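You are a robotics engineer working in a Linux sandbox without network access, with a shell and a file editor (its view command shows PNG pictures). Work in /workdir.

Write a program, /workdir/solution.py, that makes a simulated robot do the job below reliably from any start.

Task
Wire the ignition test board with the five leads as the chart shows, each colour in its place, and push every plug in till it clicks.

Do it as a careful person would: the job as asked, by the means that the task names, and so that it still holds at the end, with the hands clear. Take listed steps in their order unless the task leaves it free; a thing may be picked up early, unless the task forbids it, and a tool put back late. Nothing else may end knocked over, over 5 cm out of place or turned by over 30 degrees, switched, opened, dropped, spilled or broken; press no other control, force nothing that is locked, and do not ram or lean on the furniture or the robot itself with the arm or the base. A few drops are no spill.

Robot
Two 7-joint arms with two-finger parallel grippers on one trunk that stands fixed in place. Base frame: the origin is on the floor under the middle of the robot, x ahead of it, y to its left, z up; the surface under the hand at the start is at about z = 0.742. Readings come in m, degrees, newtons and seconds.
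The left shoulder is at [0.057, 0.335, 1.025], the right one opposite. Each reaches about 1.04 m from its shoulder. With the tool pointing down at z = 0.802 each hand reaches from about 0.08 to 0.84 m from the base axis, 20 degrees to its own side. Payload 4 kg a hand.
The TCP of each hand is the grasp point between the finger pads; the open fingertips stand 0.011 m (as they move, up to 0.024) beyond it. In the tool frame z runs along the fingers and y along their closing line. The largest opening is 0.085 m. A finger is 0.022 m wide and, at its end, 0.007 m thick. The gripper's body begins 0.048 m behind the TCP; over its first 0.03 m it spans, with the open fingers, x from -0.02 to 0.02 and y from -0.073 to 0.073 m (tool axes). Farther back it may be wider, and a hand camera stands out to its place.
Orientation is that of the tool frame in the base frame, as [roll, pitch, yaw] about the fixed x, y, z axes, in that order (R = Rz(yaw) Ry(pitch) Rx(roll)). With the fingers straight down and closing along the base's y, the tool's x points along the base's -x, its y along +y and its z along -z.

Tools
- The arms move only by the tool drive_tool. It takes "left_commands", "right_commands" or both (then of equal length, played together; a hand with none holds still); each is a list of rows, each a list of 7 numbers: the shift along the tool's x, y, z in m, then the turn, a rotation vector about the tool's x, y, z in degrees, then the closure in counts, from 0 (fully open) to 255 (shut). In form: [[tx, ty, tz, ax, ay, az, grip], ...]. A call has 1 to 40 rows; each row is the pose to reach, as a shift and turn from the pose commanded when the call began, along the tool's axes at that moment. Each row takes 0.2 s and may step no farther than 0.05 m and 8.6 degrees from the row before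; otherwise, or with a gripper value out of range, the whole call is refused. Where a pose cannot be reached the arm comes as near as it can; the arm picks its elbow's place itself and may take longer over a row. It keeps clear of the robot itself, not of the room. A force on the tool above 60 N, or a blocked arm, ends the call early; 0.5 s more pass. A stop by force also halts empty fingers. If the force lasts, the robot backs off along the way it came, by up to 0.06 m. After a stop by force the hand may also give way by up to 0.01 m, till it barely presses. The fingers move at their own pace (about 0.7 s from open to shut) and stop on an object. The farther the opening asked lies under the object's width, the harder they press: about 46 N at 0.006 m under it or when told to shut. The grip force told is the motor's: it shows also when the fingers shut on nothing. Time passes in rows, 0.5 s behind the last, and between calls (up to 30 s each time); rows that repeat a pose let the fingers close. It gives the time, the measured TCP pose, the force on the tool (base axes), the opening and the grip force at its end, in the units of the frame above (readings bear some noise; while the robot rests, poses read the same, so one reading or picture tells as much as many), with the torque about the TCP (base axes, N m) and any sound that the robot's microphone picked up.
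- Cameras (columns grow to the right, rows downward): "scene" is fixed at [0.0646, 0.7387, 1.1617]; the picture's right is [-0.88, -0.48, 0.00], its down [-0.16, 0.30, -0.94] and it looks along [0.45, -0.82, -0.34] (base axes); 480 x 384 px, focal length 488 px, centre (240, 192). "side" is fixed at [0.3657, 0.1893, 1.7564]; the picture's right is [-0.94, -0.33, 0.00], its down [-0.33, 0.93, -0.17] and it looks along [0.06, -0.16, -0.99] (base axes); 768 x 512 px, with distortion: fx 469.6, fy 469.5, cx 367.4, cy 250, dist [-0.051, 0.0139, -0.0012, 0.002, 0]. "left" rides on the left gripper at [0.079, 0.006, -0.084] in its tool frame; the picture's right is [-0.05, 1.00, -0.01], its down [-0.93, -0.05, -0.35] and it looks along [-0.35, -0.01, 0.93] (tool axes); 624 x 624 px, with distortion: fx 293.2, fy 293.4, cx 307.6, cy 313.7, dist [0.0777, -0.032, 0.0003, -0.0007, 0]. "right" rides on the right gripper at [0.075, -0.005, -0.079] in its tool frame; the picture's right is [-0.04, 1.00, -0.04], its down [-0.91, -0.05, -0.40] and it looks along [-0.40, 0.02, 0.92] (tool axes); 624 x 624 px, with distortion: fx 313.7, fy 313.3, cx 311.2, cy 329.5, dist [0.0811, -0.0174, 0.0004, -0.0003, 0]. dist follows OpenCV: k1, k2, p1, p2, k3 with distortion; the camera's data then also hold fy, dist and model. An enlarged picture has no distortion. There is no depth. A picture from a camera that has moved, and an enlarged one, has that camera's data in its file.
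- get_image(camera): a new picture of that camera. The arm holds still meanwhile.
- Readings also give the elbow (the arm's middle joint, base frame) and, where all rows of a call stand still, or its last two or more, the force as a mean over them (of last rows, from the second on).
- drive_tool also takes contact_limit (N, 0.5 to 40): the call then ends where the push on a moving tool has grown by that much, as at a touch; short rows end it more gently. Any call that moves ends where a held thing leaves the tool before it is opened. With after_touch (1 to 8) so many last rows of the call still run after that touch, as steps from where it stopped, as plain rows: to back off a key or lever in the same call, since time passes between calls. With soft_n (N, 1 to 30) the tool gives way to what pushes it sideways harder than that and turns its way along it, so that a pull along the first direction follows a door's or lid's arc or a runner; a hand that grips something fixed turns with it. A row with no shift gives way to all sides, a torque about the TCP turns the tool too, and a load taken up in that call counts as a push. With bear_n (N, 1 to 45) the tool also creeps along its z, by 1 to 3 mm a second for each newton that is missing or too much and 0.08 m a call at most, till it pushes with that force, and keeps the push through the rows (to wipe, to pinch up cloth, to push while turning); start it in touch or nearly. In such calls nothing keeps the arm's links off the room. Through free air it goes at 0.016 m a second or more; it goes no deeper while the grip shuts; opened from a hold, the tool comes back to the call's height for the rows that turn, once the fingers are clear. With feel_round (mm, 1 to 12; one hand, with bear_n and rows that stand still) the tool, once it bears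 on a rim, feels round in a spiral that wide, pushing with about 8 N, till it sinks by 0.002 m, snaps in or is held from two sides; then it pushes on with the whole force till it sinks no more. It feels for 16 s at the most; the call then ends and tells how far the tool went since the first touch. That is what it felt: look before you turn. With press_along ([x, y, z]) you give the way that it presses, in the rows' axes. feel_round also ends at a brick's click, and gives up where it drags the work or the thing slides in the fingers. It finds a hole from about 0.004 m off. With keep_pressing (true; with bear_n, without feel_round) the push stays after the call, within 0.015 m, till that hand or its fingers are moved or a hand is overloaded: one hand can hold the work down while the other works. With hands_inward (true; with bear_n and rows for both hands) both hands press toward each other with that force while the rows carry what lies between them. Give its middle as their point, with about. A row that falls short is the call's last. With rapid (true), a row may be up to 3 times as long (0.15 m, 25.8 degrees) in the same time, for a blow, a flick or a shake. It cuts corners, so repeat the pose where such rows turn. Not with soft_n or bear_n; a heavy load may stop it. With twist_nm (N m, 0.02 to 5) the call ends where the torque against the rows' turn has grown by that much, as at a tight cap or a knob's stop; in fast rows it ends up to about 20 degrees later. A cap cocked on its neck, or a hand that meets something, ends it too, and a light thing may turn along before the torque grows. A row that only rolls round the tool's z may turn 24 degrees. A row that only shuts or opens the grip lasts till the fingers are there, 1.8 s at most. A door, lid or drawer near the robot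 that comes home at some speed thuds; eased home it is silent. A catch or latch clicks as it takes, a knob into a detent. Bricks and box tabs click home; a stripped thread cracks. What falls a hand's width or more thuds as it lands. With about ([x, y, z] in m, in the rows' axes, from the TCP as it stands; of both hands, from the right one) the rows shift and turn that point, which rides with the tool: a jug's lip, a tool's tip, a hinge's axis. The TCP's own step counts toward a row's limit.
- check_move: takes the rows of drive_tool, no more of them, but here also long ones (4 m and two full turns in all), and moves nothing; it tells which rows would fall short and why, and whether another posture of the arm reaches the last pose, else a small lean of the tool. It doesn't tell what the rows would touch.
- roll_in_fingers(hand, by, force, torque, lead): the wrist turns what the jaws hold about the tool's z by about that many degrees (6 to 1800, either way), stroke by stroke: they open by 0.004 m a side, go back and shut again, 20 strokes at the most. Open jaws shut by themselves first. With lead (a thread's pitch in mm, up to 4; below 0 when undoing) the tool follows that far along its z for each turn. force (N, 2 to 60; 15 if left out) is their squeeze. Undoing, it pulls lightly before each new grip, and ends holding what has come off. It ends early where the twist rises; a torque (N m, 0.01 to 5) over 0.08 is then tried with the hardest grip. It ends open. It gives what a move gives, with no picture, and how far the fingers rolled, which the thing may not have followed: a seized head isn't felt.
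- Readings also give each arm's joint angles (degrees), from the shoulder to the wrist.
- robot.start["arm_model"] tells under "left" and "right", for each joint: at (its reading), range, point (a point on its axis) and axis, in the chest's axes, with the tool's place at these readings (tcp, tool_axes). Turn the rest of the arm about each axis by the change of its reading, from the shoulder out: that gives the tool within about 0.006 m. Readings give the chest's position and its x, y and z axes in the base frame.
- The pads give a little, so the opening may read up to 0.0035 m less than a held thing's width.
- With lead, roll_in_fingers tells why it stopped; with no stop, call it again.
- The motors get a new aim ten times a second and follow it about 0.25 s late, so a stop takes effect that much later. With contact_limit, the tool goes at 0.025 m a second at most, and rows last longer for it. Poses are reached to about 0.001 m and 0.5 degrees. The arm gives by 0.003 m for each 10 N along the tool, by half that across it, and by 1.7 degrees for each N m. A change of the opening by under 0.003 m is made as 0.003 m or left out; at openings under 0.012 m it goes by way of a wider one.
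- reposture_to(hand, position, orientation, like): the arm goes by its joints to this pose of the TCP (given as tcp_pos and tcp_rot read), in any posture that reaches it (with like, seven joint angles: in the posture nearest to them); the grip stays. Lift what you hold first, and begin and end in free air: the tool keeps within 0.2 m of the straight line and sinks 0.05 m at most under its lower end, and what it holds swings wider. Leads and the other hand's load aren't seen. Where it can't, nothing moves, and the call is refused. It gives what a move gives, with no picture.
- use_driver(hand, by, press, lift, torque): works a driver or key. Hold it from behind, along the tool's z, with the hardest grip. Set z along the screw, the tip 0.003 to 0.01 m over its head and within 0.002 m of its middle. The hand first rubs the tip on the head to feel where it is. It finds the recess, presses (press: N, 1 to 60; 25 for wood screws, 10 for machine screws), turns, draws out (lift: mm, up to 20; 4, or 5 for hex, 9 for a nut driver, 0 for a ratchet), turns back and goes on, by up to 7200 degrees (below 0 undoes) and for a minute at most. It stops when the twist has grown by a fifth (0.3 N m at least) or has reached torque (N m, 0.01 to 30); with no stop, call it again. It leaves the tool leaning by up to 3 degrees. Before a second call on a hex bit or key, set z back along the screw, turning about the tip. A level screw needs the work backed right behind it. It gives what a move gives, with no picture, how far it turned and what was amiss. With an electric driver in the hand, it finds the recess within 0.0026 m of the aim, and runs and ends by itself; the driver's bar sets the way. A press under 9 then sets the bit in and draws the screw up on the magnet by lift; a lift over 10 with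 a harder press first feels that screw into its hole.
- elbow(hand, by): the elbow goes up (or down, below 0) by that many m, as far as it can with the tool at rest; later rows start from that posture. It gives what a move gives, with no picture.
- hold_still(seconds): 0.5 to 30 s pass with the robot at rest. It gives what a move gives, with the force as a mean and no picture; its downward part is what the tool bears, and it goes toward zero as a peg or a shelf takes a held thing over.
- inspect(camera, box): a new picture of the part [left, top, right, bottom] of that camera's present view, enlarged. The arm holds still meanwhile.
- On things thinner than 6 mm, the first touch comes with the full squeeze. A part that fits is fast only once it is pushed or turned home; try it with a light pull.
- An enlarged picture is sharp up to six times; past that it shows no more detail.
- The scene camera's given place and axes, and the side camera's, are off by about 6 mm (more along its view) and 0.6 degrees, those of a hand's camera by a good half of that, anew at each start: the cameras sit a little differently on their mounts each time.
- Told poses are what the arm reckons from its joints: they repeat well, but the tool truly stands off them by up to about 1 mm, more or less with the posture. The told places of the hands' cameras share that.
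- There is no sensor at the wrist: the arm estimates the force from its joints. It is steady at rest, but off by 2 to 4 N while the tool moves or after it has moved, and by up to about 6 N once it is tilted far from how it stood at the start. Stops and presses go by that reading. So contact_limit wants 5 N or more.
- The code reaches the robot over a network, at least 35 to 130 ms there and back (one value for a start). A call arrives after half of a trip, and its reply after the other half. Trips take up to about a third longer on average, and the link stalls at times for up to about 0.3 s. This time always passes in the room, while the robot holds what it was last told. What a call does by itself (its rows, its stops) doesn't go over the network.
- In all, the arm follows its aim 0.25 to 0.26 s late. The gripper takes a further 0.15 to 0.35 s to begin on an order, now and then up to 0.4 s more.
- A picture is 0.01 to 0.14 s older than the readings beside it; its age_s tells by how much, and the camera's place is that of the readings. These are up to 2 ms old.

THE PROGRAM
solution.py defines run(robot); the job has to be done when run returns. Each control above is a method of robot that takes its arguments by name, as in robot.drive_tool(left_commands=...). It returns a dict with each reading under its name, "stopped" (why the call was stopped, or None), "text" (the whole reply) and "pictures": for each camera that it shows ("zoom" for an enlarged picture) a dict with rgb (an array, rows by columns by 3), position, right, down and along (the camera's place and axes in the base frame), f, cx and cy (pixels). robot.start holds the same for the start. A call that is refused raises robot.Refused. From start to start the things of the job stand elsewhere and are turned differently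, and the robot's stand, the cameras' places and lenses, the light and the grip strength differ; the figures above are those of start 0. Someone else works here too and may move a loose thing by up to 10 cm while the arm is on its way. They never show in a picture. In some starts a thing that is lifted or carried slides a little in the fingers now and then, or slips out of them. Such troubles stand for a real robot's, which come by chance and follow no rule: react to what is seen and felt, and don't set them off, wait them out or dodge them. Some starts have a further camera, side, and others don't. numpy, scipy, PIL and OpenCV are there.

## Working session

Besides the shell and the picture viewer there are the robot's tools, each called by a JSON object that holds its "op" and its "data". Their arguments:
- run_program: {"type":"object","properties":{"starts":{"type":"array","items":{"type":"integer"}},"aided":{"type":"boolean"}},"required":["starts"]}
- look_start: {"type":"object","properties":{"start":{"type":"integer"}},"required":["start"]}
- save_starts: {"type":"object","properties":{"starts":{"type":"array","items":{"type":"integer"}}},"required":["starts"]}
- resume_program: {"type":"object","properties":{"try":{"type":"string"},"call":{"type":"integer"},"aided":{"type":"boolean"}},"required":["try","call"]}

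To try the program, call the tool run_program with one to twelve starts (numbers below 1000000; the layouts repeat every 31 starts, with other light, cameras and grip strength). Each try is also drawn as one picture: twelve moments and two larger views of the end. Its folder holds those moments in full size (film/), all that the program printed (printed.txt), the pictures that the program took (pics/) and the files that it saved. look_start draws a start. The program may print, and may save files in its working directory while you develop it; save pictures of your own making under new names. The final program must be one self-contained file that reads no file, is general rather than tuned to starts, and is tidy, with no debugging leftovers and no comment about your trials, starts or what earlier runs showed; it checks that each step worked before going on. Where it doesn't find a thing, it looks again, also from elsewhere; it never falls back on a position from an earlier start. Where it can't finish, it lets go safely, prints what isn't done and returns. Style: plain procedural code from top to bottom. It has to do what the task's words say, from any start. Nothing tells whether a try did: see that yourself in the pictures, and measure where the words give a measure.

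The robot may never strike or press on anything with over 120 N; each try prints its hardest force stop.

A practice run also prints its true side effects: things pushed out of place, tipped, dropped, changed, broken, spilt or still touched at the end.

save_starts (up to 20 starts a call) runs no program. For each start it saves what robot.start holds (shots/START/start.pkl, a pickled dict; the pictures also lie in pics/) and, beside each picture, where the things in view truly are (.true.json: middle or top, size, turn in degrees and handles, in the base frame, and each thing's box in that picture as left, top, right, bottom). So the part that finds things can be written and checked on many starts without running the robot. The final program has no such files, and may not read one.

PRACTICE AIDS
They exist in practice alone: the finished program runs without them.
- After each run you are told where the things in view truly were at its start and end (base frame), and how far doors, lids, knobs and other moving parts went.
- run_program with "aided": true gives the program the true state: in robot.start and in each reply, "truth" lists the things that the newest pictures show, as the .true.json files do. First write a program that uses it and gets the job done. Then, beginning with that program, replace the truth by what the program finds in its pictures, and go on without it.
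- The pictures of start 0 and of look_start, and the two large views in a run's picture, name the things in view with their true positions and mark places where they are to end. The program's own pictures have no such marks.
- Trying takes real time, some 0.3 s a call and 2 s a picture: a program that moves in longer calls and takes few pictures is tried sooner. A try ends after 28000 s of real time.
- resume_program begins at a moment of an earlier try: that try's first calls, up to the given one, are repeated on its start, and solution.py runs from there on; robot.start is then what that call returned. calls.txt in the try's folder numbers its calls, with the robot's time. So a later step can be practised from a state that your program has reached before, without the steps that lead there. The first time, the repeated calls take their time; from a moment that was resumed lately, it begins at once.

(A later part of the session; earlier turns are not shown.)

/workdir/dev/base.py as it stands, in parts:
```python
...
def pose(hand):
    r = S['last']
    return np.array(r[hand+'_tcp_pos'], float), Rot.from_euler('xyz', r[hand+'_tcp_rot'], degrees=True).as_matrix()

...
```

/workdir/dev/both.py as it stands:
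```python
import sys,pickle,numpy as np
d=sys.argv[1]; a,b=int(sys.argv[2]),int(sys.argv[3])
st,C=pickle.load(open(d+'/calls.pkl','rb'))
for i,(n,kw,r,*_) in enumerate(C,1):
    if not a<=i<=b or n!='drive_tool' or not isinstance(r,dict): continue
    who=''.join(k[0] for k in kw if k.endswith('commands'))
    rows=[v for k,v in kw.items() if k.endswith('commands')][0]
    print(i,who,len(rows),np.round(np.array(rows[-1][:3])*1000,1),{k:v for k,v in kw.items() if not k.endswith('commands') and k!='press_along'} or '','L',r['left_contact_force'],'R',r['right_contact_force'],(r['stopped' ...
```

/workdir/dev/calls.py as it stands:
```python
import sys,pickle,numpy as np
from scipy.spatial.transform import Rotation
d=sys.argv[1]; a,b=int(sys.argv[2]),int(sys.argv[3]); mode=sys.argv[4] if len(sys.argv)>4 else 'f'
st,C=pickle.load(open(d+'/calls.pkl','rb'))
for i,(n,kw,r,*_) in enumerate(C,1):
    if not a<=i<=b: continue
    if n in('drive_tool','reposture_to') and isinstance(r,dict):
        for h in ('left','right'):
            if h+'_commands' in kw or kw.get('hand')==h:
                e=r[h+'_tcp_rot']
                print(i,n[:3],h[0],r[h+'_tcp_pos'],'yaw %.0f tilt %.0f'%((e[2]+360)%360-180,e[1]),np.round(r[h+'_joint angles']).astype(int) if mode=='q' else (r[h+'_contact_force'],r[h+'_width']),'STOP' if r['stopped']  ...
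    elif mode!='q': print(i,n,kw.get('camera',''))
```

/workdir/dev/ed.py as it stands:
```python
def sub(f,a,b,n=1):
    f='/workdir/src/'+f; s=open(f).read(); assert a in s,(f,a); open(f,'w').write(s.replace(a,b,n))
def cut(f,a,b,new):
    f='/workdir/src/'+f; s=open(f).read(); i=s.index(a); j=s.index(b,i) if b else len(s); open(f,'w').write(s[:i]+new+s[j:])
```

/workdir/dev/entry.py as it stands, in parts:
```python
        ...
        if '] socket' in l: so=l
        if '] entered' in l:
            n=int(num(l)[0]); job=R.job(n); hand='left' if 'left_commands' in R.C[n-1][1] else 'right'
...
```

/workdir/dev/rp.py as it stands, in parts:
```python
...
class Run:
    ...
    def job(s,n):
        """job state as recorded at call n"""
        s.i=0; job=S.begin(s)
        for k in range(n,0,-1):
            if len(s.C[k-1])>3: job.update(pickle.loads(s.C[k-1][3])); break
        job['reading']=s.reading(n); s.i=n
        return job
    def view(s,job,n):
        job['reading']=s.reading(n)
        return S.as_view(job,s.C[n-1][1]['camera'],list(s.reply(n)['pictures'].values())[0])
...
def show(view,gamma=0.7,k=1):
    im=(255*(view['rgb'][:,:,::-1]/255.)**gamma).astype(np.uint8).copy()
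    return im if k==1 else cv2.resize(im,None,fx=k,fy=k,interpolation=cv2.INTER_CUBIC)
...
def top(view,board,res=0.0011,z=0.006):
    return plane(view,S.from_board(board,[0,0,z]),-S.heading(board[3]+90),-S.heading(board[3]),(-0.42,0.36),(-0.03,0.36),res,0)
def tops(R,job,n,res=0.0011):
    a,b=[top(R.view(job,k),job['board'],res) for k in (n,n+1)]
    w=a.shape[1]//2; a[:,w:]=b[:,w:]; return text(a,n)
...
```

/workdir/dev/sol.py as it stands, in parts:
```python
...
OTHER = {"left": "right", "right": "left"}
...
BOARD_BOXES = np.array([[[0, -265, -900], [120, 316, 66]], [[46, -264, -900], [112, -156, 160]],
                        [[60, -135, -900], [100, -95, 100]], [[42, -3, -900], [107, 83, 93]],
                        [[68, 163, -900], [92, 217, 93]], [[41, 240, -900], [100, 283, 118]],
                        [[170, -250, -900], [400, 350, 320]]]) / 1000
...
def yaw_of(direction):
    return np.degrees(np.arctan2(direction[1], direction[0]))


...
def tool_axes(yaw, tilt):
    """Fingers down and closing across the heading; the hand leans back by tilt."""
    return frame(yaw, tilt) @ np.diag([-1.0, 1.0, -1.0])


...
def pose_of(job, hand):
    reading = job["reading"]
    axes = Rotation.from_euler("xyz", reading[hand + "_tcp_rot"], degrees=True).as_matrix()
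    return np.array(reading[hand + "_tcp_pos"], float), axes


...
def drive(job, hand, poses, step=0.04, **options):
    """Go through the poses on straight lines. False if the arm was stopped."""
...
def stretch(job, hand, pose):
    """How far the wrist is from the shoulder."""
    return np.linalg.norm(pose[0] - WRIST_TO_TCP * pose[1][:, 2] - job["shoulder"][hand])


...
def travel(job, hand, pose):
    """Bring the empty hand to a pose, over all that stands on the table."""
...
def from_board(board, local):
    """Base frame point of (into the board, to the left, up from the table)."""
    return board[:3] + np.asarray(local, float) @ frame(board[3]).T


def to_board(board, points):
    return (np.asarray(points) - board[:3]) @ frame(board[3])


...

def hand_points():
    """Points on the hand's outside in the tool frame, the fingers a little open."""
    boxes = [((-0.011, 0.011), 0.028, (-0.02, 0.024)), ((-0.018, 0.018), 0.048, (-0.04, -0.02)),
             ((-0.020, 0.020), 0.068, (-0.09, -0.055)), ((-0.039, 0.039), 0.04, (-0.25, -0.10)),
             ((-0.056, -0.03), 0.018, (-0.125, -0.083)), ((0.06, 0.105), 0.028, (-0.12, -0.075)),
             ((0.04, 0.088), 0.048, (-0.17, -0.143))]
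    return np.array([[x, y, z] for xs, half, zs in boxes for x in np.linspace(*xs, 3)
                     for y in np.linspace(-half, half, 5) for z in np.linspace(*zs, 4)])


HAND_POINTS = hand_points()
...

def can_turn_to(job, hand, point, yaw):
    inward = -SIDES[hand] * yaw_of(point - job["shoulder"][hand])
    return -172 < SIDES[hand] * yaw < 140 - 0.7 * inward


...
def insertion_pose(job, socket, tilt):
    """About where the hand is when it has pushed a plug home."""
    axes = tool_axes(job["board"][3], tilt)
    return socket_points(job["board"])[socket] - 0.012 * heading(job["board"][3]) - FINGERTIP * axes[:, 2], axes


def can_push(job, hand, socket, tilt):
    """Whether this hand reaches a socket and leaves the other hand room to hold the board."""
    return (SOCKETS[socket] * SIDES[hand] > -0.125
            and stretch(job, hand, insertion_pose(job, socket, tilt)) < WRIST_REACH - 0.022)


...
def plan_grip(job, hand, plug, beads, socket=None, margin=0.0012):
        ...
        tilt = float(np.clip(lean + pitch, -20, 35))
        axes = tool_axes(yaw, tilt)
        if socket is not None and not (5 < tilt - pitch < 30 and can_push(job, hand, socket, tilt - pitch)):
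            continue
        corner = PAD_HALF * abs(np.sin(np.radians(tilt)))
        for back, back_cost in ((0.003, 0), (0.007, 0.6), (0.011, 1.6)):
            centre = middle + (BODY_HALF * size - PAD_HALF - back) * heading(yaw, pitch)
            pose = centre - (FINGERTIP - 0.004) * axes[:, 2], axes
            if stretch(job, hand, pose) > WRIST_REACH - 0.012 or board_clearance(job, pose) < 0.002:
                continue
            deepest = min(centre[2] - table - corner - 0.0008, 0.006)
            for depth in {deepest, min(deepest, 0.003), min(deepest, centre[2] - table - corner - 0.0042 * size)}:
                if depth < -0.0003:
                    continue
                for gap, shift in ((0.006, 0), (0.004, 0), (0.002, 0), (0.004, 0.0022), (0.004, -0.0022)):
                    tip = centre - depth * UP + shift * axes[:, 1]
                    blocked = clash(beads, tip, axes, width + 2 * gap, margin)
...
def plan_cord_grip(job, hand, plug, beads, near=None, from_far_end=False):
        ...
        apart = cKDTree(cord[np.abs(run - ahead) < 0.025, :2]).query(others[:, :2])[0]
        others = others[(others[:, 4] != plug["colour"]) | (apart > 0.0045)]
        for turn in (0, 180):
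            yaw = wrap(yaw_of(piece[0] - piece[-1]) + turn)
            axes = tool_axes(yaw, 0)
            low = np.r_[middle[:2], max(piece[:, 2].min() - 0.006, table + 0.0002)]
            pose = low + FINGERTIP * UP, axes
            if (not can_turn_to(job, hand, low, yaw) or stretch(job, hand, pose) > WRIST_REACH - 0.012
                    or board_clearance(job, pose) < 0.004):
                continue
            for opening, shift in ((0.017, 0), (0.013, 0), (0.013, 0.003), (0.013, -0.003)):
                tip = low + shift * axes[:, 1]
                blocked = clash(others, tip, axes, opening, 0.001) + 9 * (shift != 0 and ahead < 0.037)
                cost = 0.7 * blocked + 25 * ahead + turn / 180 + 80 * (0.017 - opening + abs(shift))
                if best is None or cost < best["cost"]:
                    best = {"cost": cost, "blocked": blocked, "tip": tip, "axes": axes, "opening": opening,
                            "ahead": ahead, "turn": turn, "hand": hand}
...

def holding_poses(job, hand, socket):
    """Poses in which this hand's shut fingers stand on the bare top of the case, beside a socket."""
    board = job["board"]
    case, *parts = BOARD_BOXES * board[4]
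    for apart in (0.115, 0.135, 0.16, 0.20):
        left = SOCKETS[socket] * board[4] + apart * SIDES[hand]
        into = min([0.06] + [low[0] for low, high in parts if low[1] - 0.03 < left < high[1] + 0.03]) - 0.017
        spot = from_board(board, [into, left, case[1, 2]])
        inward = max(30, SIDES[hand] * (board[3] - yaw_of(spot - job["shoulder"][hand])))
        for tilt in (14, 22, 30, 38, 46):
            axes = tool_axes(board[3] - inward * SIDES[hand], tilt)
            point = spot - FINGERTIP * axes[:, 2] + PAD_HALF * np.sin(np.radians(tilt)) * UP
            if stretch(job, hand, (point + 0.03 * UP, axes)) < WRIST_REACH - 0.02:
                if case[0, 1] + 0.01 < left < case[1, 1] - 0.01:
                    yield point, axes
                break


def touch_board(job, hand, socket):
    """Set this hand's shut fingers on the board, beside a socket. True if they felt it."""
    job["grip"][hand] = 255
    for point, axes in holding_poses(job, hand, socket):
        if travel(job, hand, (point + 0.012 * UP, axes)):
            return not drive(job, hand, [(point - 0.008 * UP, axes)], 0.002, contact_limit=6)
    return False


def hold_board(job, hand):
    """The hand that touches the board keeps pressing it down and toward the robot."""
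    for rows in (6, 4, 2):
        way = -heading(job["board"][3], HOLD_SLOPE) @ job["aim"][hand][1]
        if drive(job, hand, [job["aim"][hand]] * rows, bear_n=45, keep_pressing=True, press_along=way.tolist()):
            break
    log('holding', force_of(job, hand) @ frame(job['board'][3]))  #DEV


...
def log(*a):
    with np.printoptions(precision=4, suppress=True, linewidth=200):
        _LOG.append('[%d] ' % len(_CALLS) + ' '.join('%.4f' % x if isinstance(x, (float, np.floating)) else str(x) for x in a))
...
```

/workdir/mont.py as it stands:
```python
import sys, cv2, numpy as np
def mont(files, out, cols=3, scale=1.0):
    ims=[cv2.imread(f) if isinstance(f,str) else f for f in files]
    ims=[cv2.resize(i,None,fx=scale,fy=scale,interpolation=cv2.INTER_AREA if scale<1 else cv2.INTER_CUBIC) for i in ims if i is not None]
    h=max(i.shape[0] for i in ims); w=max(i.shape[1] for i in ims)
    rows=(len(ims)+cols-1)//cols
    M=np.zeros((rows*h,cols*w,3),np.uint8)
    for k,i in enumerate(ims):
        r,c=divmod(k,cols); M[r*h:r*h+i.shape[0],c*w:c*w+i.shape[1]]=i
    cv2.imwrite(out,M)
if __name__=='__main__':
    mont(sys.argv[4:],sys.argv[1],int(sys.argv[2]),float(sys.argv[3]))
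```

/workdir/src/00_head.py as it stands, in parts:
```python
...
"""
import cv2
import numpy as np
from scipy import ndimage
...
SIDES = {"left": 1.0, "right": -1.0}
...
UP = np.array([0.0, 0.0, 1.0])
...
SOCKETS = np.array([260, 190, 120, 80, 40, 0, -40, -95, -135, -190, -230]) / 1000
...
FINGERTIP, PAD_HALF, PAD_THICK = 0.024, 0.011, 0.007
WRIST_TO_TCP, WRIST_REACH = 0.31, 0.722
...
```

{"op": "run_program", "data": {"starts": [7,8,1,2,3,4], "aided": true}}

```text
start 7: the program ran to its end; ended at 1235 s after 786 calls; force stops 0; side effects: none; picture: runs/026_start7/film.png
truly, at the start (base frame, m): red lead middle [0.402, 0.039, 0.734]; red plug middle [0.512, 0.069, 0.737], turned -109.0 degrees; red plug middle [0.503, -0.037, 0.737], turned -133.0 degrees; orange lead middle [0.427, -0.271, 0.734]; orange plug middle [0.506, -0.182, 0.737], turned -66.0 degrees; orange plug middle [0.553, -0.265, 0.737], turned -71.0 degrees; green lead middle [0.384, 0.237, 0.734]; green plug middle [0.496, 0.208, 0.737], turned -127.0 degrees; green plug middle [0.456, 0.138, 0.737], turned -147.0 degrees; blue lead middle [0.373, -0.152, 0.734]; blue plug middle [0.458, -0.088, 0.737], turned -87.0 degrees; blue plug middle [0.487, -0.119, 0.737], turned -79.0 degrees; yellow lead middle [0.319, 0.078, 0.734]; yellow plug middle [0.438, 0.117, 0.737], turned -114.0 degrees; yellow plug middle [0.408, -0.027, 0.737], turned -119.0 degrees; dowel sleeve middle [0.418, 0.423, 0.749], turned -48.0 degrees
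truly, at the end (base frame, m): red lead middle [0.669, -0.216, 0.744]; red plug middle [0.778, -0.217, 0.761], turned -68.0 degrees; red plug middle [0.744, -0.131, 0.761], turned -68.0 degrees; orange lead middle [0.616, -0.094, 0.744]; orange plug middle [0.728, -0.095, 0.761], turned -68.0 degrees; orange plug middle [0.709, -0.044, 0.761], turned -68.0 degrees; green lead middle [0.653, -0.127, 0.758]; green plug middle [0.695, -0.008, 0.761], turned -68.0 degrees; green plug middle [0.764, -0.18, 0.761], turned 113.0 degrees; blue lead middle [0.546, 0.068, 0.743]; blue plug middle [0.625, 0.164, 0.761], turned -68.0 degrees; blue plug middle [0.665, 0.064, 0.761], turned -68.0 degrees; yellow lead middle [0.525, 0.122, 0.744]; yellow plug middle [0.6, 0.228, 0.761], turned -68.0 degrees; yellow plug middle [0.651, 0.101, 0.761], turned -68.0 degrees; dowel sleeve middle [0.418, 0.423, 0.749], turned -48.0 degrees
10 of 10 plugs are home.

start 8: the program ran to its end; ended at 1396 s after 923 calls; force stops 1, the hardest at 60 N; side effects: none; picture: runs/026_start8/film.png
truly, at the start (base frame, m): red lead middle [0.337, -0.037, 0.752]; red plug middle [0.456, -0.072, 0.755], turned -131.0 degrees; red plug middle [0.405, -0.066, 0.755], turned -47.0 degrees; orange lead middle [0.353, -0.276, 0.752]; orange plug middle [0.456, -0.319, 0.755], turned -126.0 degrees; orange plug middle [0.452, -0.336, 0.755], turned -110.0 degrees; green lead middle [0.422, 0.215, 0.752]; green plug middle [0.528, 0.215, 0.755], turned -135.0 degrees; green plug middle [0.519, 0.13, 0.755], turned -125.0 degrees; blue lead middle [0.338, -0.139, 0.752]; blue plug middle [0.428, -0.118, 0.755], turned -98.0 degrees; blue plug middle [0.467, -0.153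, 0.755], turned -101.0 degrees; yellow lead middle [0.385, 0.102, 0.752]; yellow plug middle [0.475, 0.061, 0.755], turned -154.0 degrees; yellow plug middle [0.465, 0.001, 0.755], turned -127.0 degrees; ignition test board middle [0.617, -0.048, 0.826], turned -97.0 degrees
truly, at the end (base frame, m): red lead middle [0.426, -0.236, 0.765]; red plug middle [0.532, -0.192, 0.778], turned -98.0 degrees; red plug middle [0.518, -0.283, 0.778], turned -98.0 degrees; orange lead middle [0.446, -0.083, 0.771]; orange plug middle [0.537, -0.153, 0.778], turned -88.0 degrees; orange plug middle [0.545, -0.101, 0.778], turned -98.0 degrees; green lead middle [0.465, -0.155, 0.772]; green plug middle [0.55, -0.062, 0.778], turned -98.0 degrees; green plug middle [0.524, -0.244, 0.778], turned 81.0 degrees; blue lead middle [0.469, 0.078, 0.765]; blue plug middle [0.576, 0.12, 0.778], turned -98.0 degrees; blue plug middle [0.562, 0.014, 0.778], turned -99.0 degrees; yellow lead middle [0.469, 0.128, 0.761]; yellow plug middle [0.586, 0.187, 0.778], turned -98.0 degrees; yellow plug middle [0.567, 0.053, 0.778], turned -98.0 degrees; long head nut middle [0.489, 0.406, 0.772], turned -133.0 degrees
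10 of 10 plugs are home.

start 1: the program ran to its end; ended at 1488 s after 967 calls; force stops 3, the hardest at 73 N; side effects: none; picture: runs/026_start1/film.png
truly, at the start (base frame, m): red lead middle [0.484, 0.102, 0.749]; red plug middle [0.595, 0.079, 0.753], turned -129.0 degrees; red plug middle [0.57, 0.006, 0.753], turned -122.0 degrees; orange lead middle [0.434, -0.14, 0.75]; orange plug middle [0.542, -0.137, 0.753], turned -105.0 degrees; orange plug middle [0.553, -0.183, 0.753], turned -101.0 degrees; green lead middle [0.411, 0.333, 0.749]; green plug middle [0.542, 0.286, 0.753], turned -108.0 degrees; green plug middle [0.464, 0.257, 0.753], turned -106.0 degrees; blue lead middle [0.455, -0.081, 0.75]; blue plug middle [0.573, -0.036, 0.753], turned -79.0 degrees; blue plug middle [0.566, -0.084, 0.753], turned -80.0 degrees; yellow lead middle [0.394, 0.185, 0.749]; yellow plug middle [0.433, 0.203, 0.753], turned -140.0 degrees; yellow plug middle [0.539, 0.2, 0.753], turned -97.0 degrees; dowel sleeve middle [0.366, 0.472, 0.764], turned -53.0 degrees
truly, at the end (base frame, m): red lead middle [0.544, -0.154, 0.761]; red plug middle [0.651, -0.193, 0.779], turned -82.0 degrees; red plug middle [0.637, -0.092, 0.779], turned -82.0 degrees; orange lead middle [0.543, 0.017, 0.771]; orange plug middle [0.632, -0.05, 0.779], turned -73.0 degrees; orange plug middle [0.624, 0.008, 0.778], turned 22.0 degrees; green lead middle [0.542, -0.078, 0.768]; green plug middle [0.645, -0.151, 0.779], turned -88.0 degrees; green plug middle [0.618, 0.051, 0.779], turned -82.0 degrees; blue lead middle [0.522, 0.138, 0.764]; blue plug middle [0.605, 0.135, 0.779], turned -83.0 degrees; blue plug middle [0.59, 0.252, 0.779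], turned -82.0 degrees; yellow lead middle [0.483, 0.231, 0.762]; yellow plug middle [0.58, 0.326, 0.779], turned -82.0 degrees; yellow plug middle [0.6, 0.178, 0.779], turned -82.0 degrees; head washer middle [0.408, 0.504, 0.765], turned -53.0 degrees
10 of 10 plugs are home.

start 2: the program ran to its end; ended at 1634 s after 1070 calls; force stops 0; side effects: none; picture: runs/026_start2/film.png
truly, at the start (base frame, m): red lead middle [0.428, -0.086, 0.746]; red plug middle [0.525, -0.127, 0.748], turned -133.0 degrees; red plug middle [0.513, -0.174, 0.748], turned -138.0 degrees; orange lead middle [0.323, -0.304, 0.744]; orange plug middle [0.455, -0.298, 0.748], turned -102.0 degrees; orange plug middle [0.41, -0.34, 0.748], turned -88.0 degrees; green lead middle [0.466, 0.043, 0.744]; green plug middle [0.549, 0.146, 0.748], turned -39.0 degrees; green plug middle [0.568, 0.054, 0.748], turned -38.0 degrees; blue lead middle [0.416, -0.176, 0.744]; blue plug middle [0.485, -0.276, 0.748], turned -161.0 degrees; blue plug middle [0.451, -0.27, 0.748], turned -132.0 degrees; yellow lead middle [0.399, -0.019, 0.745]; yellow plug middle [0.529, -0.029, 0.748], turned -103.0 degrees; yellow plug middle [0.481, -0.031, 0.748], turned -82.0 degrees; plug cap middle [0.557, 0.279, 0.774], turned -131.0 degrees
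truly, at the end (base frame, m): red lead middle [0.469, -0.241, 0.768]; red plug middle [0.528, -0.273, 0.77], turned -97.0 degrees; red plug middle [0.517, -0.36, 0.77], turned -94.0 degrees; orange lead middle [0.449, -0.15, 0.753]; orange plug middle [0.518, -0.091, 0.748], turned -80.0 degrees; orange plug middle [0.533, -0.236, 0.77], turned -98.0 degrees; green lead middle [0.423, -0.113, 0.756]; green plug middle [0.544, -0.148, 0.77], turned -98.0 degrees; green plug middle [0.462, -0.004, 0.75], turned -40.0 degrees; blue lead middle [0.504, -0.088, 0.766]; blue plug middle [0.554, -0.075, 0.77], turned -79.0 degrees; blue plug middle [0.567, 0.026, 0.77], turned 83.0 degrees; yellow lead middle [0.462, 0.017, 0.784]; yellow plug middle [0.575, 0.091, 0.77], turned -97.0 degrees; yellow plug middle [0.558, -0.038, 0.77], turned -97.0 degrees; long head nut middle [0.524, 0.338, 0.766], turned -131.0 degrees
Not done: the orange lead is not home in socket 7 from the left.
Not done: the green lead is not home in socket 10 from the left.
8 of 10 plugs are home.

start 3: the program ran to its end; ended at 1234 s after 790 calls; force stops 0; side effects: none; picture: runs/026_start3/film.png
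truly, at the start (base frame, m): red lead middle [0.365, -0.181, 0.751]; red plug middle [0.457, -0.115, 0.754], turned -48.0 degrees; red plug middle [0.477, -0.177, 0.754], turned -96.0 degrees; orange lead middle [0.373, -0.369, 0.75]; orange plug middle [0.456, -0.362, 0.754], turned -121.0 degrees; orange plug middle [0.503, -0.407, 0.754], turned -107.0 degrees; green lead middle [0.429, 0.043, 0.752]; green plug middle [0.532, 0.101, 0.754], turned -61.0 degrees; green plug middle [0.543, 0.049, 0.754], turned -75.0 degrees; blue lead middle [0.374, -0.308, 0.752]; blue plug middle [0.459, -0.223, 0.754], turned -70.0 degrees; blue plug middle [0.498, -0.342, 0.754], turned -100.0 degrees; yellow lead middle [0.433, -0.009, 0.75]; yellow plug middle [0.549, -0.009, 0.754], turned -88.0 degrees; yellow plug middle [0.531, -0.075, 0.754], turned -114.0 degrees; plug cap middle [0.549, 0.308, 0.781], turned -141.0 degrees
truly, at the end (base frame, m): red lead middle [0.483, -0.364, 0.761]; red plug middle [0.578, -0.412, 0.777], turned -95.0 degrees; red plug middle [0.585, -0.32, 0.777], turned -94.0 degrees; orange lead middle [0.484, -0.253, 0.761]; orange plug middle [0.588, -0.281, 0.777], turned -95.0 degrees; orange plug middle [0.592, -0.228, 0.777], turned -94.0 degrees; green lead middle [0.522, -0.235, 0.772]; green plug middle [0.595, -0.189, 0.777], turned -95.0 degrees; green plug middle [0.581, -0.373, 0.777], turned 86.0 degrees; blue lead middle [0.503, -0.029, 0.767]; blue plug middle [0.609, -0.005, 0.777], turned -94.0 degrees; blue plug middle [0.601, -0.111, 0.777], turned -94.0 degrees; yellow lead middle [0.524, -0.048, 0.763]; yellow plug middle [0.614, 0.063, 0.777], turned -94.0 degrees; yellow plug middle [0.604, -0.073, 0.777],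 turned -94.0 degrees; dowel sleeve middle [0.415, 0.43, 0.766], turned -141.0 degrees
10 of 10 plugs are home.

start 4: the program ran to its end; ended at 1389 s after 918 calls; force stops 2, the hardest at 69 N; side effects: none; picture: runs/026_start4/film.png
truly, at the start (base frame, m): red lead middle [0.484, 0.0, 0.749]; red plug middle [0.549, 0.074, 0.752], turned -84.0 degrees; red plug middle [0.619, 0.018, 0.752], turned -73.0 degrees; orange lead middle [0.48, -0.163, 0.749]; orange plug middle [0.605, -0.184, 0.752], turned -99.0 degrees; orange plug middle [0.556, -0.231, 0.752], turned -147.0 degrees; green lead middle [0.428, 0.285, 0.749]; green plug middle [0.558, 0.342, 0.752], turned -76.0 degrees; green plug middle [0.502, 0.285, 0.752], turned -43.0 degrees; blue lead middle [0.481, -0.153, 0.751]; blue plug middle [0.572, -0.083, 0.752], turned -72.0 degrees; blue plug middle [0.595, -0.13, 0.753], turned -45.0 degrees; yellow lead middle [0.396, 0.138, 0.749]; yellow plug middle [0.457, 0.196, 0.752], turned -110.0 degrees; yellow plug middle [0.541, 0.116, 0.752], turned -101.0 degrees; dowel sleeve middle [0.38, 0.443, 0.763], turned -69.0 degrees
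truly, at the end (base frame, m): red lead middle [0.549, -0.184, 0.759]; red plug middle [0.653, -0.222, 0.777], turned -86.0 degrees; red plug middle [0.646, -0.126, 0.777], turned -85.0 degrees; orange lead middle [0.533, -0.058, 0.762]; orange plug middle [0.643, -0.085, 0.777], turned -86.0 degrees; orange plug middle [0.638, -0.03, 0.777], turned -85.0 degrees; green lead middle [0.549, -0.091, 0.77]; green plug middle [0.65, -0.182, 0.777], turned -86.0 degrees; green plug middle [0.635, 0.01, 0.777], turned -85.0 degrees; blue lead middle [0.562, 0.167, 0.77]; blue plug middle [0.621, 0.203, 0.776], turned -86.0 degrees; blue plug middle [0.629, 0.092, 0.777], turned -86.0 degrees; yellow lead middle [0.513, 0.188, 0.759]; yellow plug middle [0.615, 0.274, 0.777], turned -86.0 degrees; yellow plug middle [0.625, 0.132, 0.777], turned -86.0 degrees; head washer middle [0.427, 0.462, 0.764], turned -69.0 degrees
10 of 10 plugs are home.
```

```bash
cd /workdir && cat > dev/story.py <<'E'
import sys,re
for d in sys.argv[1:]:
    print('==',d); out=''
    for l in open(d+'/log.txt'):
        m=re.match(r'\[(\d+)\] (\S+)(.*)',l)
        if not m: continue
        n,k,r=m.groups(); nums=[float(x) for x in re.findall(r'(?<![a-z\d])-?\d+\.?\d*(?:e-?\d+)?',r)]
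        if k=='TAKE':
            if out and not re.fullmatch(r'\d+ \w+\([^)]*\) \d+[lr] \*',out): print(out)
            elif out: print(out.split()[0],out.split()[-2],end='; ')
            out='%s %s(%.0f,%.0f,%.0f y%.0f) %s%s'%(n,r.split()[0][0],nums[0]*1e3,nums[1]*1e3,nums[2]*1e3,nums[3],r.split()[-2],r.split()[-1][0])
        elif k=='setback': out+=r
        elif k=='heard': out+=' *' if 'snap' in r or 'click' in r else ' HEARD@%s%s'%(n,r)
        elif k=='lay': out+=' lay(%.0f,%.0f y%.0f)'%(nums[0]*1e3,nums[1]*1e3,nums[3])
        elif k=='cord' and 'width' in r: out+=' cord'+(' %.1f'%(nums[0]*1e3) if nums else ' None')
        elif k=='width' and not (nums and 0.0103<nums[0]<0.0135): out+=' width'+r
        elif k=='felt': out+=' felt%.1f'%(nums[0]*1e3)
        elif k=='helped' and r.strip()!='True True True': out+=' helped'+r
        elif k=='board' and out: out+=' BOARD'
        elif k=='stop' and 'as much as was asked' not in r and 'as much' not in r: out+=' STOP@%s%s'%(n,r.partition('):')[2][:26])
        elif k=='holding' and nums[2]<20: out+=' WEAK@'+n
        elif k=='travel': out+=' TRAVELFAIL@'+n
        elif k=='slid' and nums[0]>0.0012: out+=' slid%.1f'%(nums[0]*1e3)
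        elif k=='held' and (nums[-1]<0.6 or not 2<nums[3]<33): out+=' held(lean %.0f s%.2f)'%(nums[3],nums[-1])
        elif k=='seat' and not out.endswith('SEATS'): out+=' SEATS'
        elif k in('LIMIT','REFUSED','Traceback'): out+=' '+k
    print(out)
E
python3 dev/story.py runs/026*
```

```text
== runs/026_start1
60 3l; 114 1l; 170 8r; 224 10r; 279 o(-142,-112,6 y-82) 7r blocked
294 o(-118,-104,6 y-67) 7r blocked cord 1.6 lay(-94,-58 y8)
328 o(-92,-60,6 y0) 7r width 0.0179 missed
353 g(-138,226,6 y-15) 5l TRAVELFAIL@389 STOP@392 the force on the tool pas TRAVELFAIL@398 STOP@400 the force on the tool pas STOP@404 the force on the tool pas TRAVELFAIL@404 TRAVELFAIL@413 helped False True True *
437 g(-60,212,12 y60) 9r blocked cord 0.0 lay(-116,126 y53)
474 g(-60,212,12 y60) 9r blocked cord 2.3 lay(-230,84 y83)
509 g(-118,144,18 y143) 9r blocked cord 0.7 lay(-146,132 y68)
543 g(-178,136,24 y113) 9r blocked cord 6.9 lay(-204,108 y8)
581 0l; 636 y(-130,282,6 y-172) 2l unseen
651 y(-88,182,6 y-30) 2l blocked cord 8.0 lay(-118,168 y8)
686 2l; 745 9r; 801 7r; 856 o(-144,-100,18 y-83) 6r blocked cord 2.3 lay(-164,-18 y52)
893 o(-136,-18,6 y52) 6r * SEATS
== runs/026_start2
58 o(-122,-210,6 y-0) 7r felt1.9 *
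120 o(-86,-164,6 y-82) 6r blocked cord 0.9 lay(-140,-124 y-82)
153 o(-114,-88,6 y-120) 6r blocked cord None
182 o(-112,-90,6 y-120) 6r blocked cord None
214 o(-114,-88,10 y-120) 6r blocked cord None
242 y(-42,120,6 y-7) 2l held(lean -11 s0.66) lay(-132,166 y-7)
277 0l; 335 2l; 390 b(-52,-134,6 y-67) 3r held(lean 1 s0.00) lay(-140,52 y-7)
421 o(-112,-108,6 y-120) 6r blocked cord 0.9 lay(-156,-96 y-7) HEARD@453 thud
457 b(-84,-32,6 y38) 3r missed
475 8r; 527 r(-58,-20,6 y15) 10r blocked cord 2.0 lay(-102,-0 y-7)
560 r(-74,8,6 y0) 10r STOP@597 it sank and bears again,  felt7.0 *
619 3r; 673 b(-18,-12,6 y38) 1l blocked cord 2.4 lay(-108,12 y-7)
709 b(-122,12,10 y-7) 1l lay(-116,176 y-7)
744 b(-120,138,10 y8) 1l felt5.3 *
803 5r; 858 g(-96,120,6 y75) 9r blocked cord 2.0 lay(-140,82 y-7)
890 g(-122,130,10 y60) 9r lay(-118,-176 y-7)
920 g(-116,126,10 y53) 9r lay(-114,-176 y-7)
953 g(-118,128,10 y53) 9r lay(-114,-176 y-7)
987 g(-116,130,10 y53) 9r lay(-114,-176 y-7)
1020 o(-60,52,6 y23) 6r unseen
1035 g(-116,128,10 y60) 9r lay(-114,-178 y-7) LIMIT
== runs/026_start3
58 0l; 118 2l; 175 7r; 230 6r; 287 8r; 342 r(-162,20,6 y71) 10r STOP@379 it sank and bears again,  felt8.0 *
400 b(-140,-42,6 y26) 3r blocked
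415 b(-114,-150,6 y-4) 3r blocked
430 b(-120,-148,11 y-4) 3r blocked cord 3.2 lay(-210,-188 y41)
465 g(-88,232,11 y3) 5r blocked
480 5r; 532 9r; 592 3r; 649 b(-110,2,6 y-87) 1l blocked cord 3.2 lay(-128,200 y71)
685 b(-32,122,11 y-12) 1l blocked cord 2.4 lay(-126,208 y-4)
720 b(-126,220,11 y26) 1l * SEATS
== runs/026_start4
60 7r; 117 6r; 173 2l; 228 y(-160,212,6 y42) 0l blocked cord 2.7 lay(-166,164 y4)
260 y(-164,160,6 y-11) 0l STOP@296 it sank and bears again,  felt3.4 *
320 8r; 377 r(-90,62,6 y42) 10r STOP@416 it sank and bears again,  felt3.3 *
439 b(-72,-134,11 y4) 3l blocked cord 2.7 lay(-208,-164 y-56)
474 3l; 532 b(-80,-74,11 y-48) 1l blocked cord 2.1 lay(-86,-10 y4)
567 b(-92,-24,6 y-56) 1l lay(-130,188 y4)
599 b(-116,192,11 y-48) 1l unseen
614 b(-128,216,6 y109) 1l unseen
629 b(-128,190,39 y-56) 1l unseen
644 g(-124,282,6 y49) 5l TRAVELFAIL@679 STOP@681 the force on the tool pas STOP@685 the force on the tool pas TRAVELFAIL@685 WEAK@695 *
718 9r; 773 b(-108,184,11 y-78) 1l unseen
788 b(-108,214,6 y94) 1l unseen
803 b(-116,176,23 y-101) 1l unseen
818 b(-104,180,6 y-71) 1l blocked cord 0.0 lay(-138,258 y4)
851 b(-92,178,17 y-48) 1l * SEATS
== runs/026_start7
60 r(-104,-44,6 y-40) 8r helped True True False lay(-82,-140 y5) BOARD
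140 8r; 195 r(-160,108,6 y97) 10r STOP@235 the arm was blocked (hand WEAK@236 *
257 7r; 310 o(-216,-200,6 y-68) 6r blocked cord 2.3 lay(-182,-136 y22)
342 6r; 396 g(-116,272,11 y-38) 5l TRAVELFAIL@433 *
472 g(-176,200,6 y112) 9r STOP@509 it sank and bears again,  felt3.1 *
539 0l; 599 2l; 657 1l; 715 b(-216,-8,11 y-83) 3l helped True False False * SEATS
== runs/026_start8
58 r(-100,-20,6 y-45) 8r STOP@95 it sank and bears again,  felt7.2 *
116 10r; 170 2l; 228 y(-54,124,11 y135) 0r blocked cord 2.3 lay(-134,190 y-7)
264 y(-134,190,11 y-15) 0l * BOARD
338 3l; 395 1l; 448 g(-90,266,37 y-46) 5l TRAVELFAIL@483 STOP@485 the force on the tool pas *
519 g(-66,226,6 y7) 9r blocked cord 1.6 lay(-132,162 y67)
553 g(-112,154,11 y59) 9r blocked cord 0.8 lay(-114,72 y-8)
588 9r; 648 o(-66,-268,6 y-38) 7r blocked
663 o(-70,-286,6 y-23) 7r blocked
678 o(-68,-268,6 y-38) 7r blocked cord 2.3 lay(-144,-300 y-8)
713 7r; 768 o(-110,-272,6 y-83) 6r width 0.0160 missed
792 o(-110,-272,6 y-83) 6r width 0.0160 missed
817 o(-108,-276,6 y-83) 6r missed cord 0.8 lay(-150,-260 y-8)
851 o(-164,-276,11 y-68) 6r * SEATS
```

```bash
cd /workdir && sed -n '/^\[37[89]\]/,/^\[41[5-9]\]/p' runs/026_start1/log.txt | cut -c1-230 | uniq | head -20; python3 dev/calls.py runs/026_start1 378 414 q; python3 dev/both.py runs/026_start1 392 392
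```

```text
379 dri l [0.5857, 0.0481, 0.8005] yaw 7 tilt 9 [  10   56  -40   80 -131  -55  -72]  
382 dri r [0.6829, -0.0556, 0.8616] yaw 38 tilt 14 [   0   62  -58   64 -126  -63  -14]  
383 dri r [0.6823, -0.0557, 0.8607] yaw 38 tilt 14 [   0   62  -57   64 -126  -64  -15]  
384 dri r [0.6865, -0.0656, 0.9953] yaw 37 tilt 14 [   2   56  -62   48 -132  -81   -6]  
385 dri r [0.683, -0.0573, 1.0074] yaw 38 tilt 14 [   3   55  -61   48 -132  -82   -7]  
386 rep r [0.4403, -0.3605, 1.0421] yaw 0 tilt 0 [ -54   26  -73   94 -155  -79  -22]  
388 dri r [0.682, -0.0554, 0.8611] yaw 37 tilt 14 [   0   62  -58   64 -126  -64  -15]  
389 dri r [0.682, -0.0557, 0.8603] yaw 38 tilt 14 [   0   62  -57   65 -125  -63  -15]  
391 dri r [0.6901, -0.0857, 0.8893] yaw 37 tilt 16 [  -4   60  -59   65 -127  -64  -13]  
392 dri r [0.6904, -0.0833, 0.8889] yaw 37 tilt 16 [  -3   59  -58   66 -126  -63  -14] STOP 
393 dri r [0.6928, -0.0864, 1.0062] yaw 37 tilt 16 [  -2   53  -62   53 -132  -78   -6]  
394 dri r [0.6901, -0.0838, 1.0065] yaw 37 tilt 16 [  -1   53  -61   53 -131  -78   -7]  
395 rep r [0.4405, -0.3606, 1.0415] yaw -0 tilt -0 [ -55   27  -74   94 -154  -80  -23]  
397 dri r [0.6851, -0.0724, 0.8727] yaw 38 tilt 15 [  -3   61  -59   66 -124  -63  -15]  
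398 dri r [0.6852, -0.0724, 0.8727] yaw 38 tilt 15 [  -3   61  -59   66 -124  -63  -15]  
400 dri r [0.6834, -0.1209, 0.8863] yaw 36 tilt 14 [  -9   60  -61   68 -128  -64  -11] STOP 
401 dri r [0.6856, -0.1217, 1.0058] yaw 36 tilt 14 [  -7   54  -65   54 -133  -80   -4]  
402 rep r [0.44, -0.3599, 1.0417] yaw 0 tilt 0 [ -55   26  -74   94 -154  -80  -23]  
404 dri r [0.6782, -0.1047, 0.8847] yaw 38 tilt 14 [  -7   60  -61   68 -126  -65  -12] STOP 
406 dri r [0.6808, -0.1448, 0.8601] yaw 37 tilt 14 [ -12   60  -60   73 -125  -60  -12]  
407 dri r [0.6807, -0.1444, 0.8604] yaw 37 tilt 15 [ -12   60  -60   73 -125  -60  -11]  
408 dri r [0.6917, -0.1461, 0.9985] yaw 38 tilt 13 [  -9   55  -65   53 -133  -81    0]  
409 dri r [0.6804, -0.1448, 1.0061] yaw 37 tilt 15 [ -10   52  -65   59 -133  -78   -4]  
410 rep r [0.4399, -0.36, 1.0417] yaw 0 tilt -0 [ -55   26  -74   94 -154  -80  -22]  
412 dri r [0.6817, -0.1441, 0.8614] yaw 37 tilt 15 [ -12   60  -60   73 -125  -60  -12]  
413 dri r [0.6816, -0.1442, 0.8597] yaw 37 tilt 15 [ -12   60  -60   73 -125  -60  -12]  
392 r 1 [ 8.5  8.6 32. ]  L [1.6, -0.2, 0.8] R [-3.7, 0.6, 6.3] stopped in row 1 (right hand): the force on the tool passed  
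```

```bash
cd /workdir && cat src/*.py dev/wrap.py > dev/sol.py && cat > /tmp/a.py <<'E'
import sys,re; sys.path.insert(0,'dev')
from rp import *
from scipy.spatial import cKDTree
def clear(job,pose):
    points = S.to_board(job["board"], pose[0] + S.HAND_POINTS @ pose[1].T)[:, None]
    boxes = S.BOARD_BOXES[1:] * job["board"][4]
    return np.maximum(boxes[:, 0] - points, points - boxes[:, 1]).max(2).min()
for d in ('026_start1','026_start3','026_start7'):
    R=Run(d); out=[]
    for l in open(R.d+'/log.txt'):
        if 'TAKE' in l: sock,hand=int(l.split()[-2]),l.split()[-1]
        if '] entered' in l:
            n=int(l[1:l.index(']')]); job=R.job(n); h=S.OTHER[hand]
            p=next(S.holding_poses(job,h,sock)); q=S.pose_of(job,hand)
            hh=cKDTree(q[0]+S.HAND_POINTS@q[1].T).query(p[0]+S.HAND_POINTS@p[1].T)[0].min()
            out.append('%d%s c%.0f hh%.0f yaw%.0f t%.0f'%(sock,hand[0],clear(job,p)*1e3,hh*1e3,S.yaw_of(-p[1][:,0])-job['board'][3],np.degrees(np.arcsin(-p[1][2,0]))))
    print(d,'; '.join(sorted(out)))
E
python3 /tmp/a.py; python3 - <<'E'
import sys; sys.path.insert(0,'/workdir/dev')
from rp import *
R=Run('026_start1'); job=R.job(353)
ims=[show(R.view(job,n)) for n in (352,353)]
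a=cv2.imread('runs/026_start1/pics/000_scene.png')
cv2.imwrite('v/a.png',np.hstack([ims[1],cv2.resize(a,(780,624),interpolation=cv2.INTER_CUBIC)]))
E
```

```text
026_start1 0l c16 hh21 yaw36 t22; 10r c-5 hh14 yaw-40 t14; 1l c-7 hh6 yaw32 t14; 2l c1 hh9 yaw30 t14; 3l c15 hh7 yaw30 t14; 5l c-11 hh7 yaw30 t14; 6r c1 hh7 yaw-30 t14; 7r c-7 hh6 yaw-31 t14; 8r c3 hh9 yaw-35 t14; 9r c13 hh12 yaw-38 t14
026_start3 0l c15 hh9 yaw30 t14; 10r c-3 hh15 yaw-43 t30; 1l c-6 hh7 yaw30 t14; 2l c2 hh5 yaw30 t14; 3r c-5 hh8 yaw-30 t14; 5r c5 hh8 yaw-30 t14; 6r c1 hh8 yaw-34 t14; 7r c-8 hh10 yaw-37 t14; 8r c-4 hh13 yaw-39 t22; 9r c8 hh13 yaw-42 t30
026_start7 0l c12 hh5 yaw30 t22; 10r c-7 hh25 yaw-52 t30; 1l c-6 hh4 yaw30 t14; 2l c2 hh3 yaw30 t14; 3l c5 hh7 yaw30 t22; 5l c-8 hh4 yaw30 t22; 6r c-0 hh12 yaw-44 t14; 7r c-11 hh7 yaw-47 t14; 8r c-4 hh10 yaw-49 t14; 9r c12 hh18 yaw-50 t22
```

View /workdir/v/a.png

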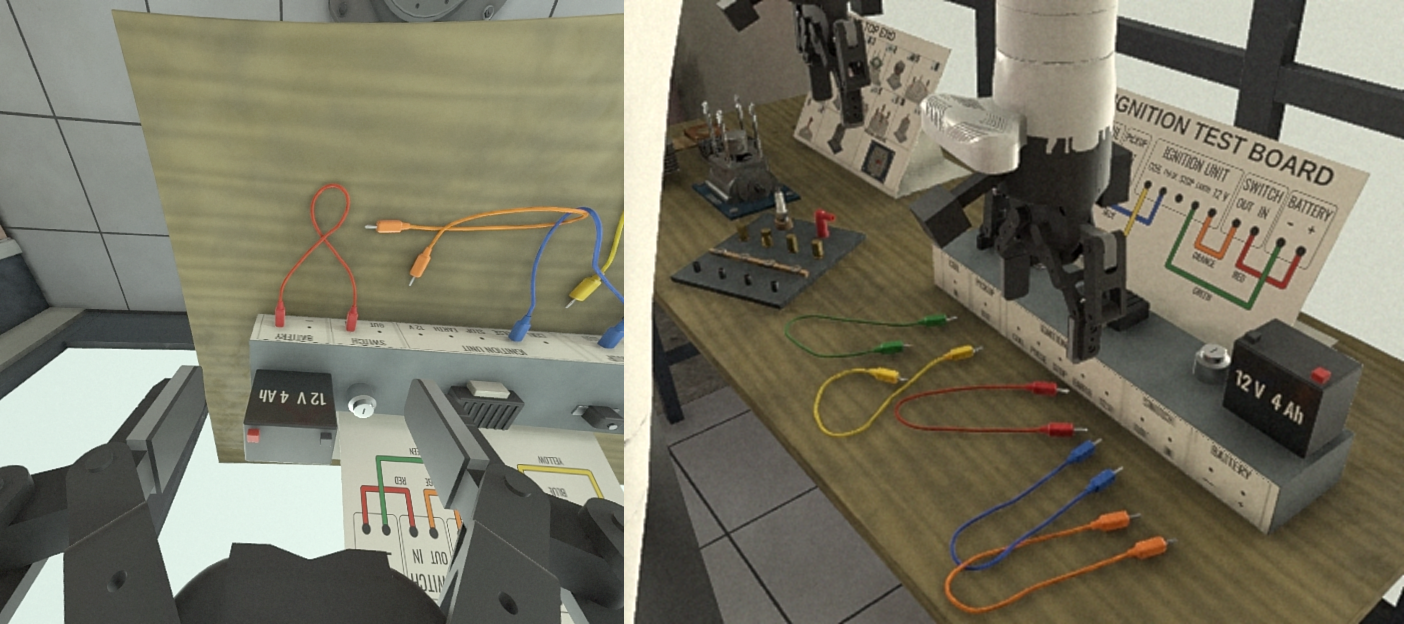

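```bash
cd /workdir && python3 - <<'E'
import sys; sys.path.insert(0,'dev')
from ed import *
f='60_insert.py'
cut(f,'def holding_poses(','def hold_board(','''def holding_poses(job, hand, socket):
    """Poses in which this hand's shut fingers stand on the bare top of the case, near a socket first."""
    board = job["board"]
    case = BOARD_BOXES[0] * board[4]
    pusher = cKDTree(hand_at(insertion_pose(job, socket, 9)))
    for apart in (0.115, 0.135, 0.16, 0.20):
        left = SOCKETS[socket] * board[4] + apart * SIDES[hand]
        for tilt, into in itertools.product((14, 22, 30, 38, 46), (0.04, 0.032, 0.026, 0.021)):
            spot = from_board(board, [into, left, case[1, 2]])
            inward = max(30, SIDES[hand] * (board[3] - yaw_of(spot - job["shoulder"][hand])))
            axes = tool_axes(board[3] - inward * SIDES[hand], tilt)
            point = spot - FINGERTIP * axes[:, 2] + PAD_HALF * np.sin(np.radians(tilt)) * UP
            if (case[0, 1] + 0.01 < left < case[1, 1] - 0.01
                    and stretch(job, hand, (point + 0.03 * UP, axes)) < WRIST_REACH - 0.02
                    and board_clearance(job, hand_at((point, axes), 0), BOARD_BOXES[1:]) > 0.004
                    and pusher.query(hand_at((point, axes), 0))[0].min() > 0.003):
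                yield point, axes
                break


def touch_board(job, hand, socket):
    """Set this hand's shut fingers on the board, beside a socket. True if they felt its top."""
    job["grip"][hand] = 255
    for point, axes in holding_poses(job, hand, socket):
        if travel(job, hand, (point + 0.03 * UP, axes)):
            stopped = not drive(job, hand, [(point - 0.008 * UP, axes)], 0.003, contact_limit=6)
            log('touched', stopped, (pose_of(job, hand)[0] - point) * 1000)  #DEV
            if pose_of(job, hand)[0][2] < point[2] + 0.005:
                return stopped
    return False


''')
f='50_grip.py'
cut(f,'def hand_points():','def can_turn_to(','''def hand_at(pose, opening=0.026):
    """Points on the outside of a hand in this pose."""
    boxes = [((-0.011, 0.011), opening / 2 + 0.015, (-0.02, 0.024)),
             ((-0.018, 0.018), opening / 2 + 0.035, (-0.04, -0.02)), ((-0.020, 0.020), 0.068, (-0.09, -0.05)),
             ((-0.039, 0.039), 0.04, (-0.25, -0.10)), ((-0.056, -0.03), 0.018, (-0.125, -0.083)),
             ((0.06, 0.105), 0.028, (-0.12, -0.075)), ((0.04, 0.088), 0.048, (-0.17, -0.143))]
    grid = np.mgrid[0:1:3j, -1:1:5j, 0:1:4j].reshape(3, -1).T
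    points = [grid * [xs[1] - xs[0], half, zs[1] - zs[0]] + [xs[0], 0, zs[0]] for xs, half, zs in boxes]
    return pose[0] + np.vstack(points) @ pose[1].T


def board_clearance(job, points, boxes=BOARD_BOXES):
    points, boxes = to_board(job["board"], points)[:, None], boxes * job["board"][4]
    return np.maximum(boxes[:, 0] - points, points - boxes[:, 1]).max(2).min()


''')
sub(f,'board_clearance(job, pose) < 0.002','board_clearance(job, hand_at(pose)) < 0.002')
sub(f,'board_clearance(job, pose) < 0.004','board_clearance(job, hand_at(pose)) < 0.004')
sub('00_head.py','import cv2\n','import itertools\n\nimport cv2\n')
E
cat src/*.py dev/wrap.py > dev/sol.py; cat > /tmp/a.py <<'E'
import sys,re; sys.path.insert(0,'dev')
from rp import *
for d in ('026_start1','026_start3','026_start7','026_start8'):
    R=Run(d); job=R.job(400); out=[]
    for sock in (0,1,2,3,5,6,7,8,9,10):
      for hand in S.SIDES:
        if not S.can_push(job,hand,sock,24): continue
        h=S.OTHER[hand]; p=next(S.holding_poses(job,h,sock),None)
        if p is None: out.append('%d%s NONE'%(sock,hand[0])); continue
        tip=S.to_board(job['board'],p[0]+0.024*p[1][:,2])*1e3
        out.append('%d%s i%.0f a%.0f y%.0f t%.0f'%(sock,hand[0],tip[0],abs(tip[1]-S.SOCKETS[sock]*job['board'][4]*1e3),S.yaw_of(-p[1][:,0])-job['board'][3],np.degrees(np.arcsin(-p[1][2,0]))))
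    print(d,'; '.join(out))
E
python3 /tmp/a.py
```

```text
026_start1 0l i40 a115 y36 t22; 1l i21 a115 y32 t22; 2l i21 a115 y30 t14; 2r i21 a115 y-30 t22; 3l i40 a115 y30 t14; 3r i40 a115 y-30 t14; 5l i26 a115 y30 t30; 5r i40 a115 y-30 t14; 6l i26 a115 y30 t30; 6r i21 a115 y-30 t14; 7l i26 a115 y30 t30; 7r i21 a115 y-32 t22; 8r i40 a115 y-34 t14; 9r i40 a115 y-38 t14; 10r i40 a115 y-40 t14
026_start3 0l i40 a115 y30 t14; 1l i21 a115 y30 t38; 2l i21 a115 y30 t38; 2r i21 a115 y-30 t46; 3l i40 a115 y30 t14; 3r i40 a115 y-30 t14; 5l i32 a115 y30 t38; 5r i40 a115 y-30 t14; 6l i21 a115 y30 t38; 6r i21 a115 y-34 t38; 7r i21 a115 y-37 t46; 8r i26 a115 y-39 t22; 9r i40 a115 y-42 t30; 10r i32 a115 y-44 t30
026_start7 0l i40 a115 y30 t22; 1l i21 a115 y30 t38; 2l i21 a115 y30 t38; 2r i21 a115 y-33 t46; 3l i32 a115 y30 t14; 3r i32 a115 y-35 t14; 5l i32 a115 y30 t38; 5r i40 a115 y-40 t14; 6l i21 a115 y30 t38; 6r i32 a135 y-42 t14; 7r i40 a200 y-41 t14; 8r i21 a115 y-49 t22; 9r i40 a115 y-51 t22; 10r i32 a115 y-53 t30
026_start8 0l i40 a115 y44 t14; 1l i21 a115 y40 t46; 2l i21 a115 y35 t46; 2r i21 a115 y-30 t46; 3l i40 a115 y31 t14; 3r i26 a115 y-30 t14; 5l i32 a115 y30 t38; 5r i40 a115 y-30 t14; 6l i21 a115 y30 t38; 6r i21 a115 y-30 t38; 7l i21 a115 y30 t22; 7r i21 a115 y-30 t38; 8r i21 a115 y-31 t14; 9r i40 a115 y-33 t14; 10r i32 a115 y-36 t14
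```

```bash
cd /workdir && python3 - <<'E'
import sys; sys.path.insert(0,'/workdir/dev')
from rp import *
R=Run('026_start2'); ims=[]
for n in (119,152,181,420,456,857,889,1034):
    job=R.job(n); ims.append(tops(R,job,n,0.00105))
cv2.imwrite('v/a.png',np.vstack([np.hstack(ims[i:i+2]) for i in range(0,8,2)]))
E
```

```text
(no output)
```

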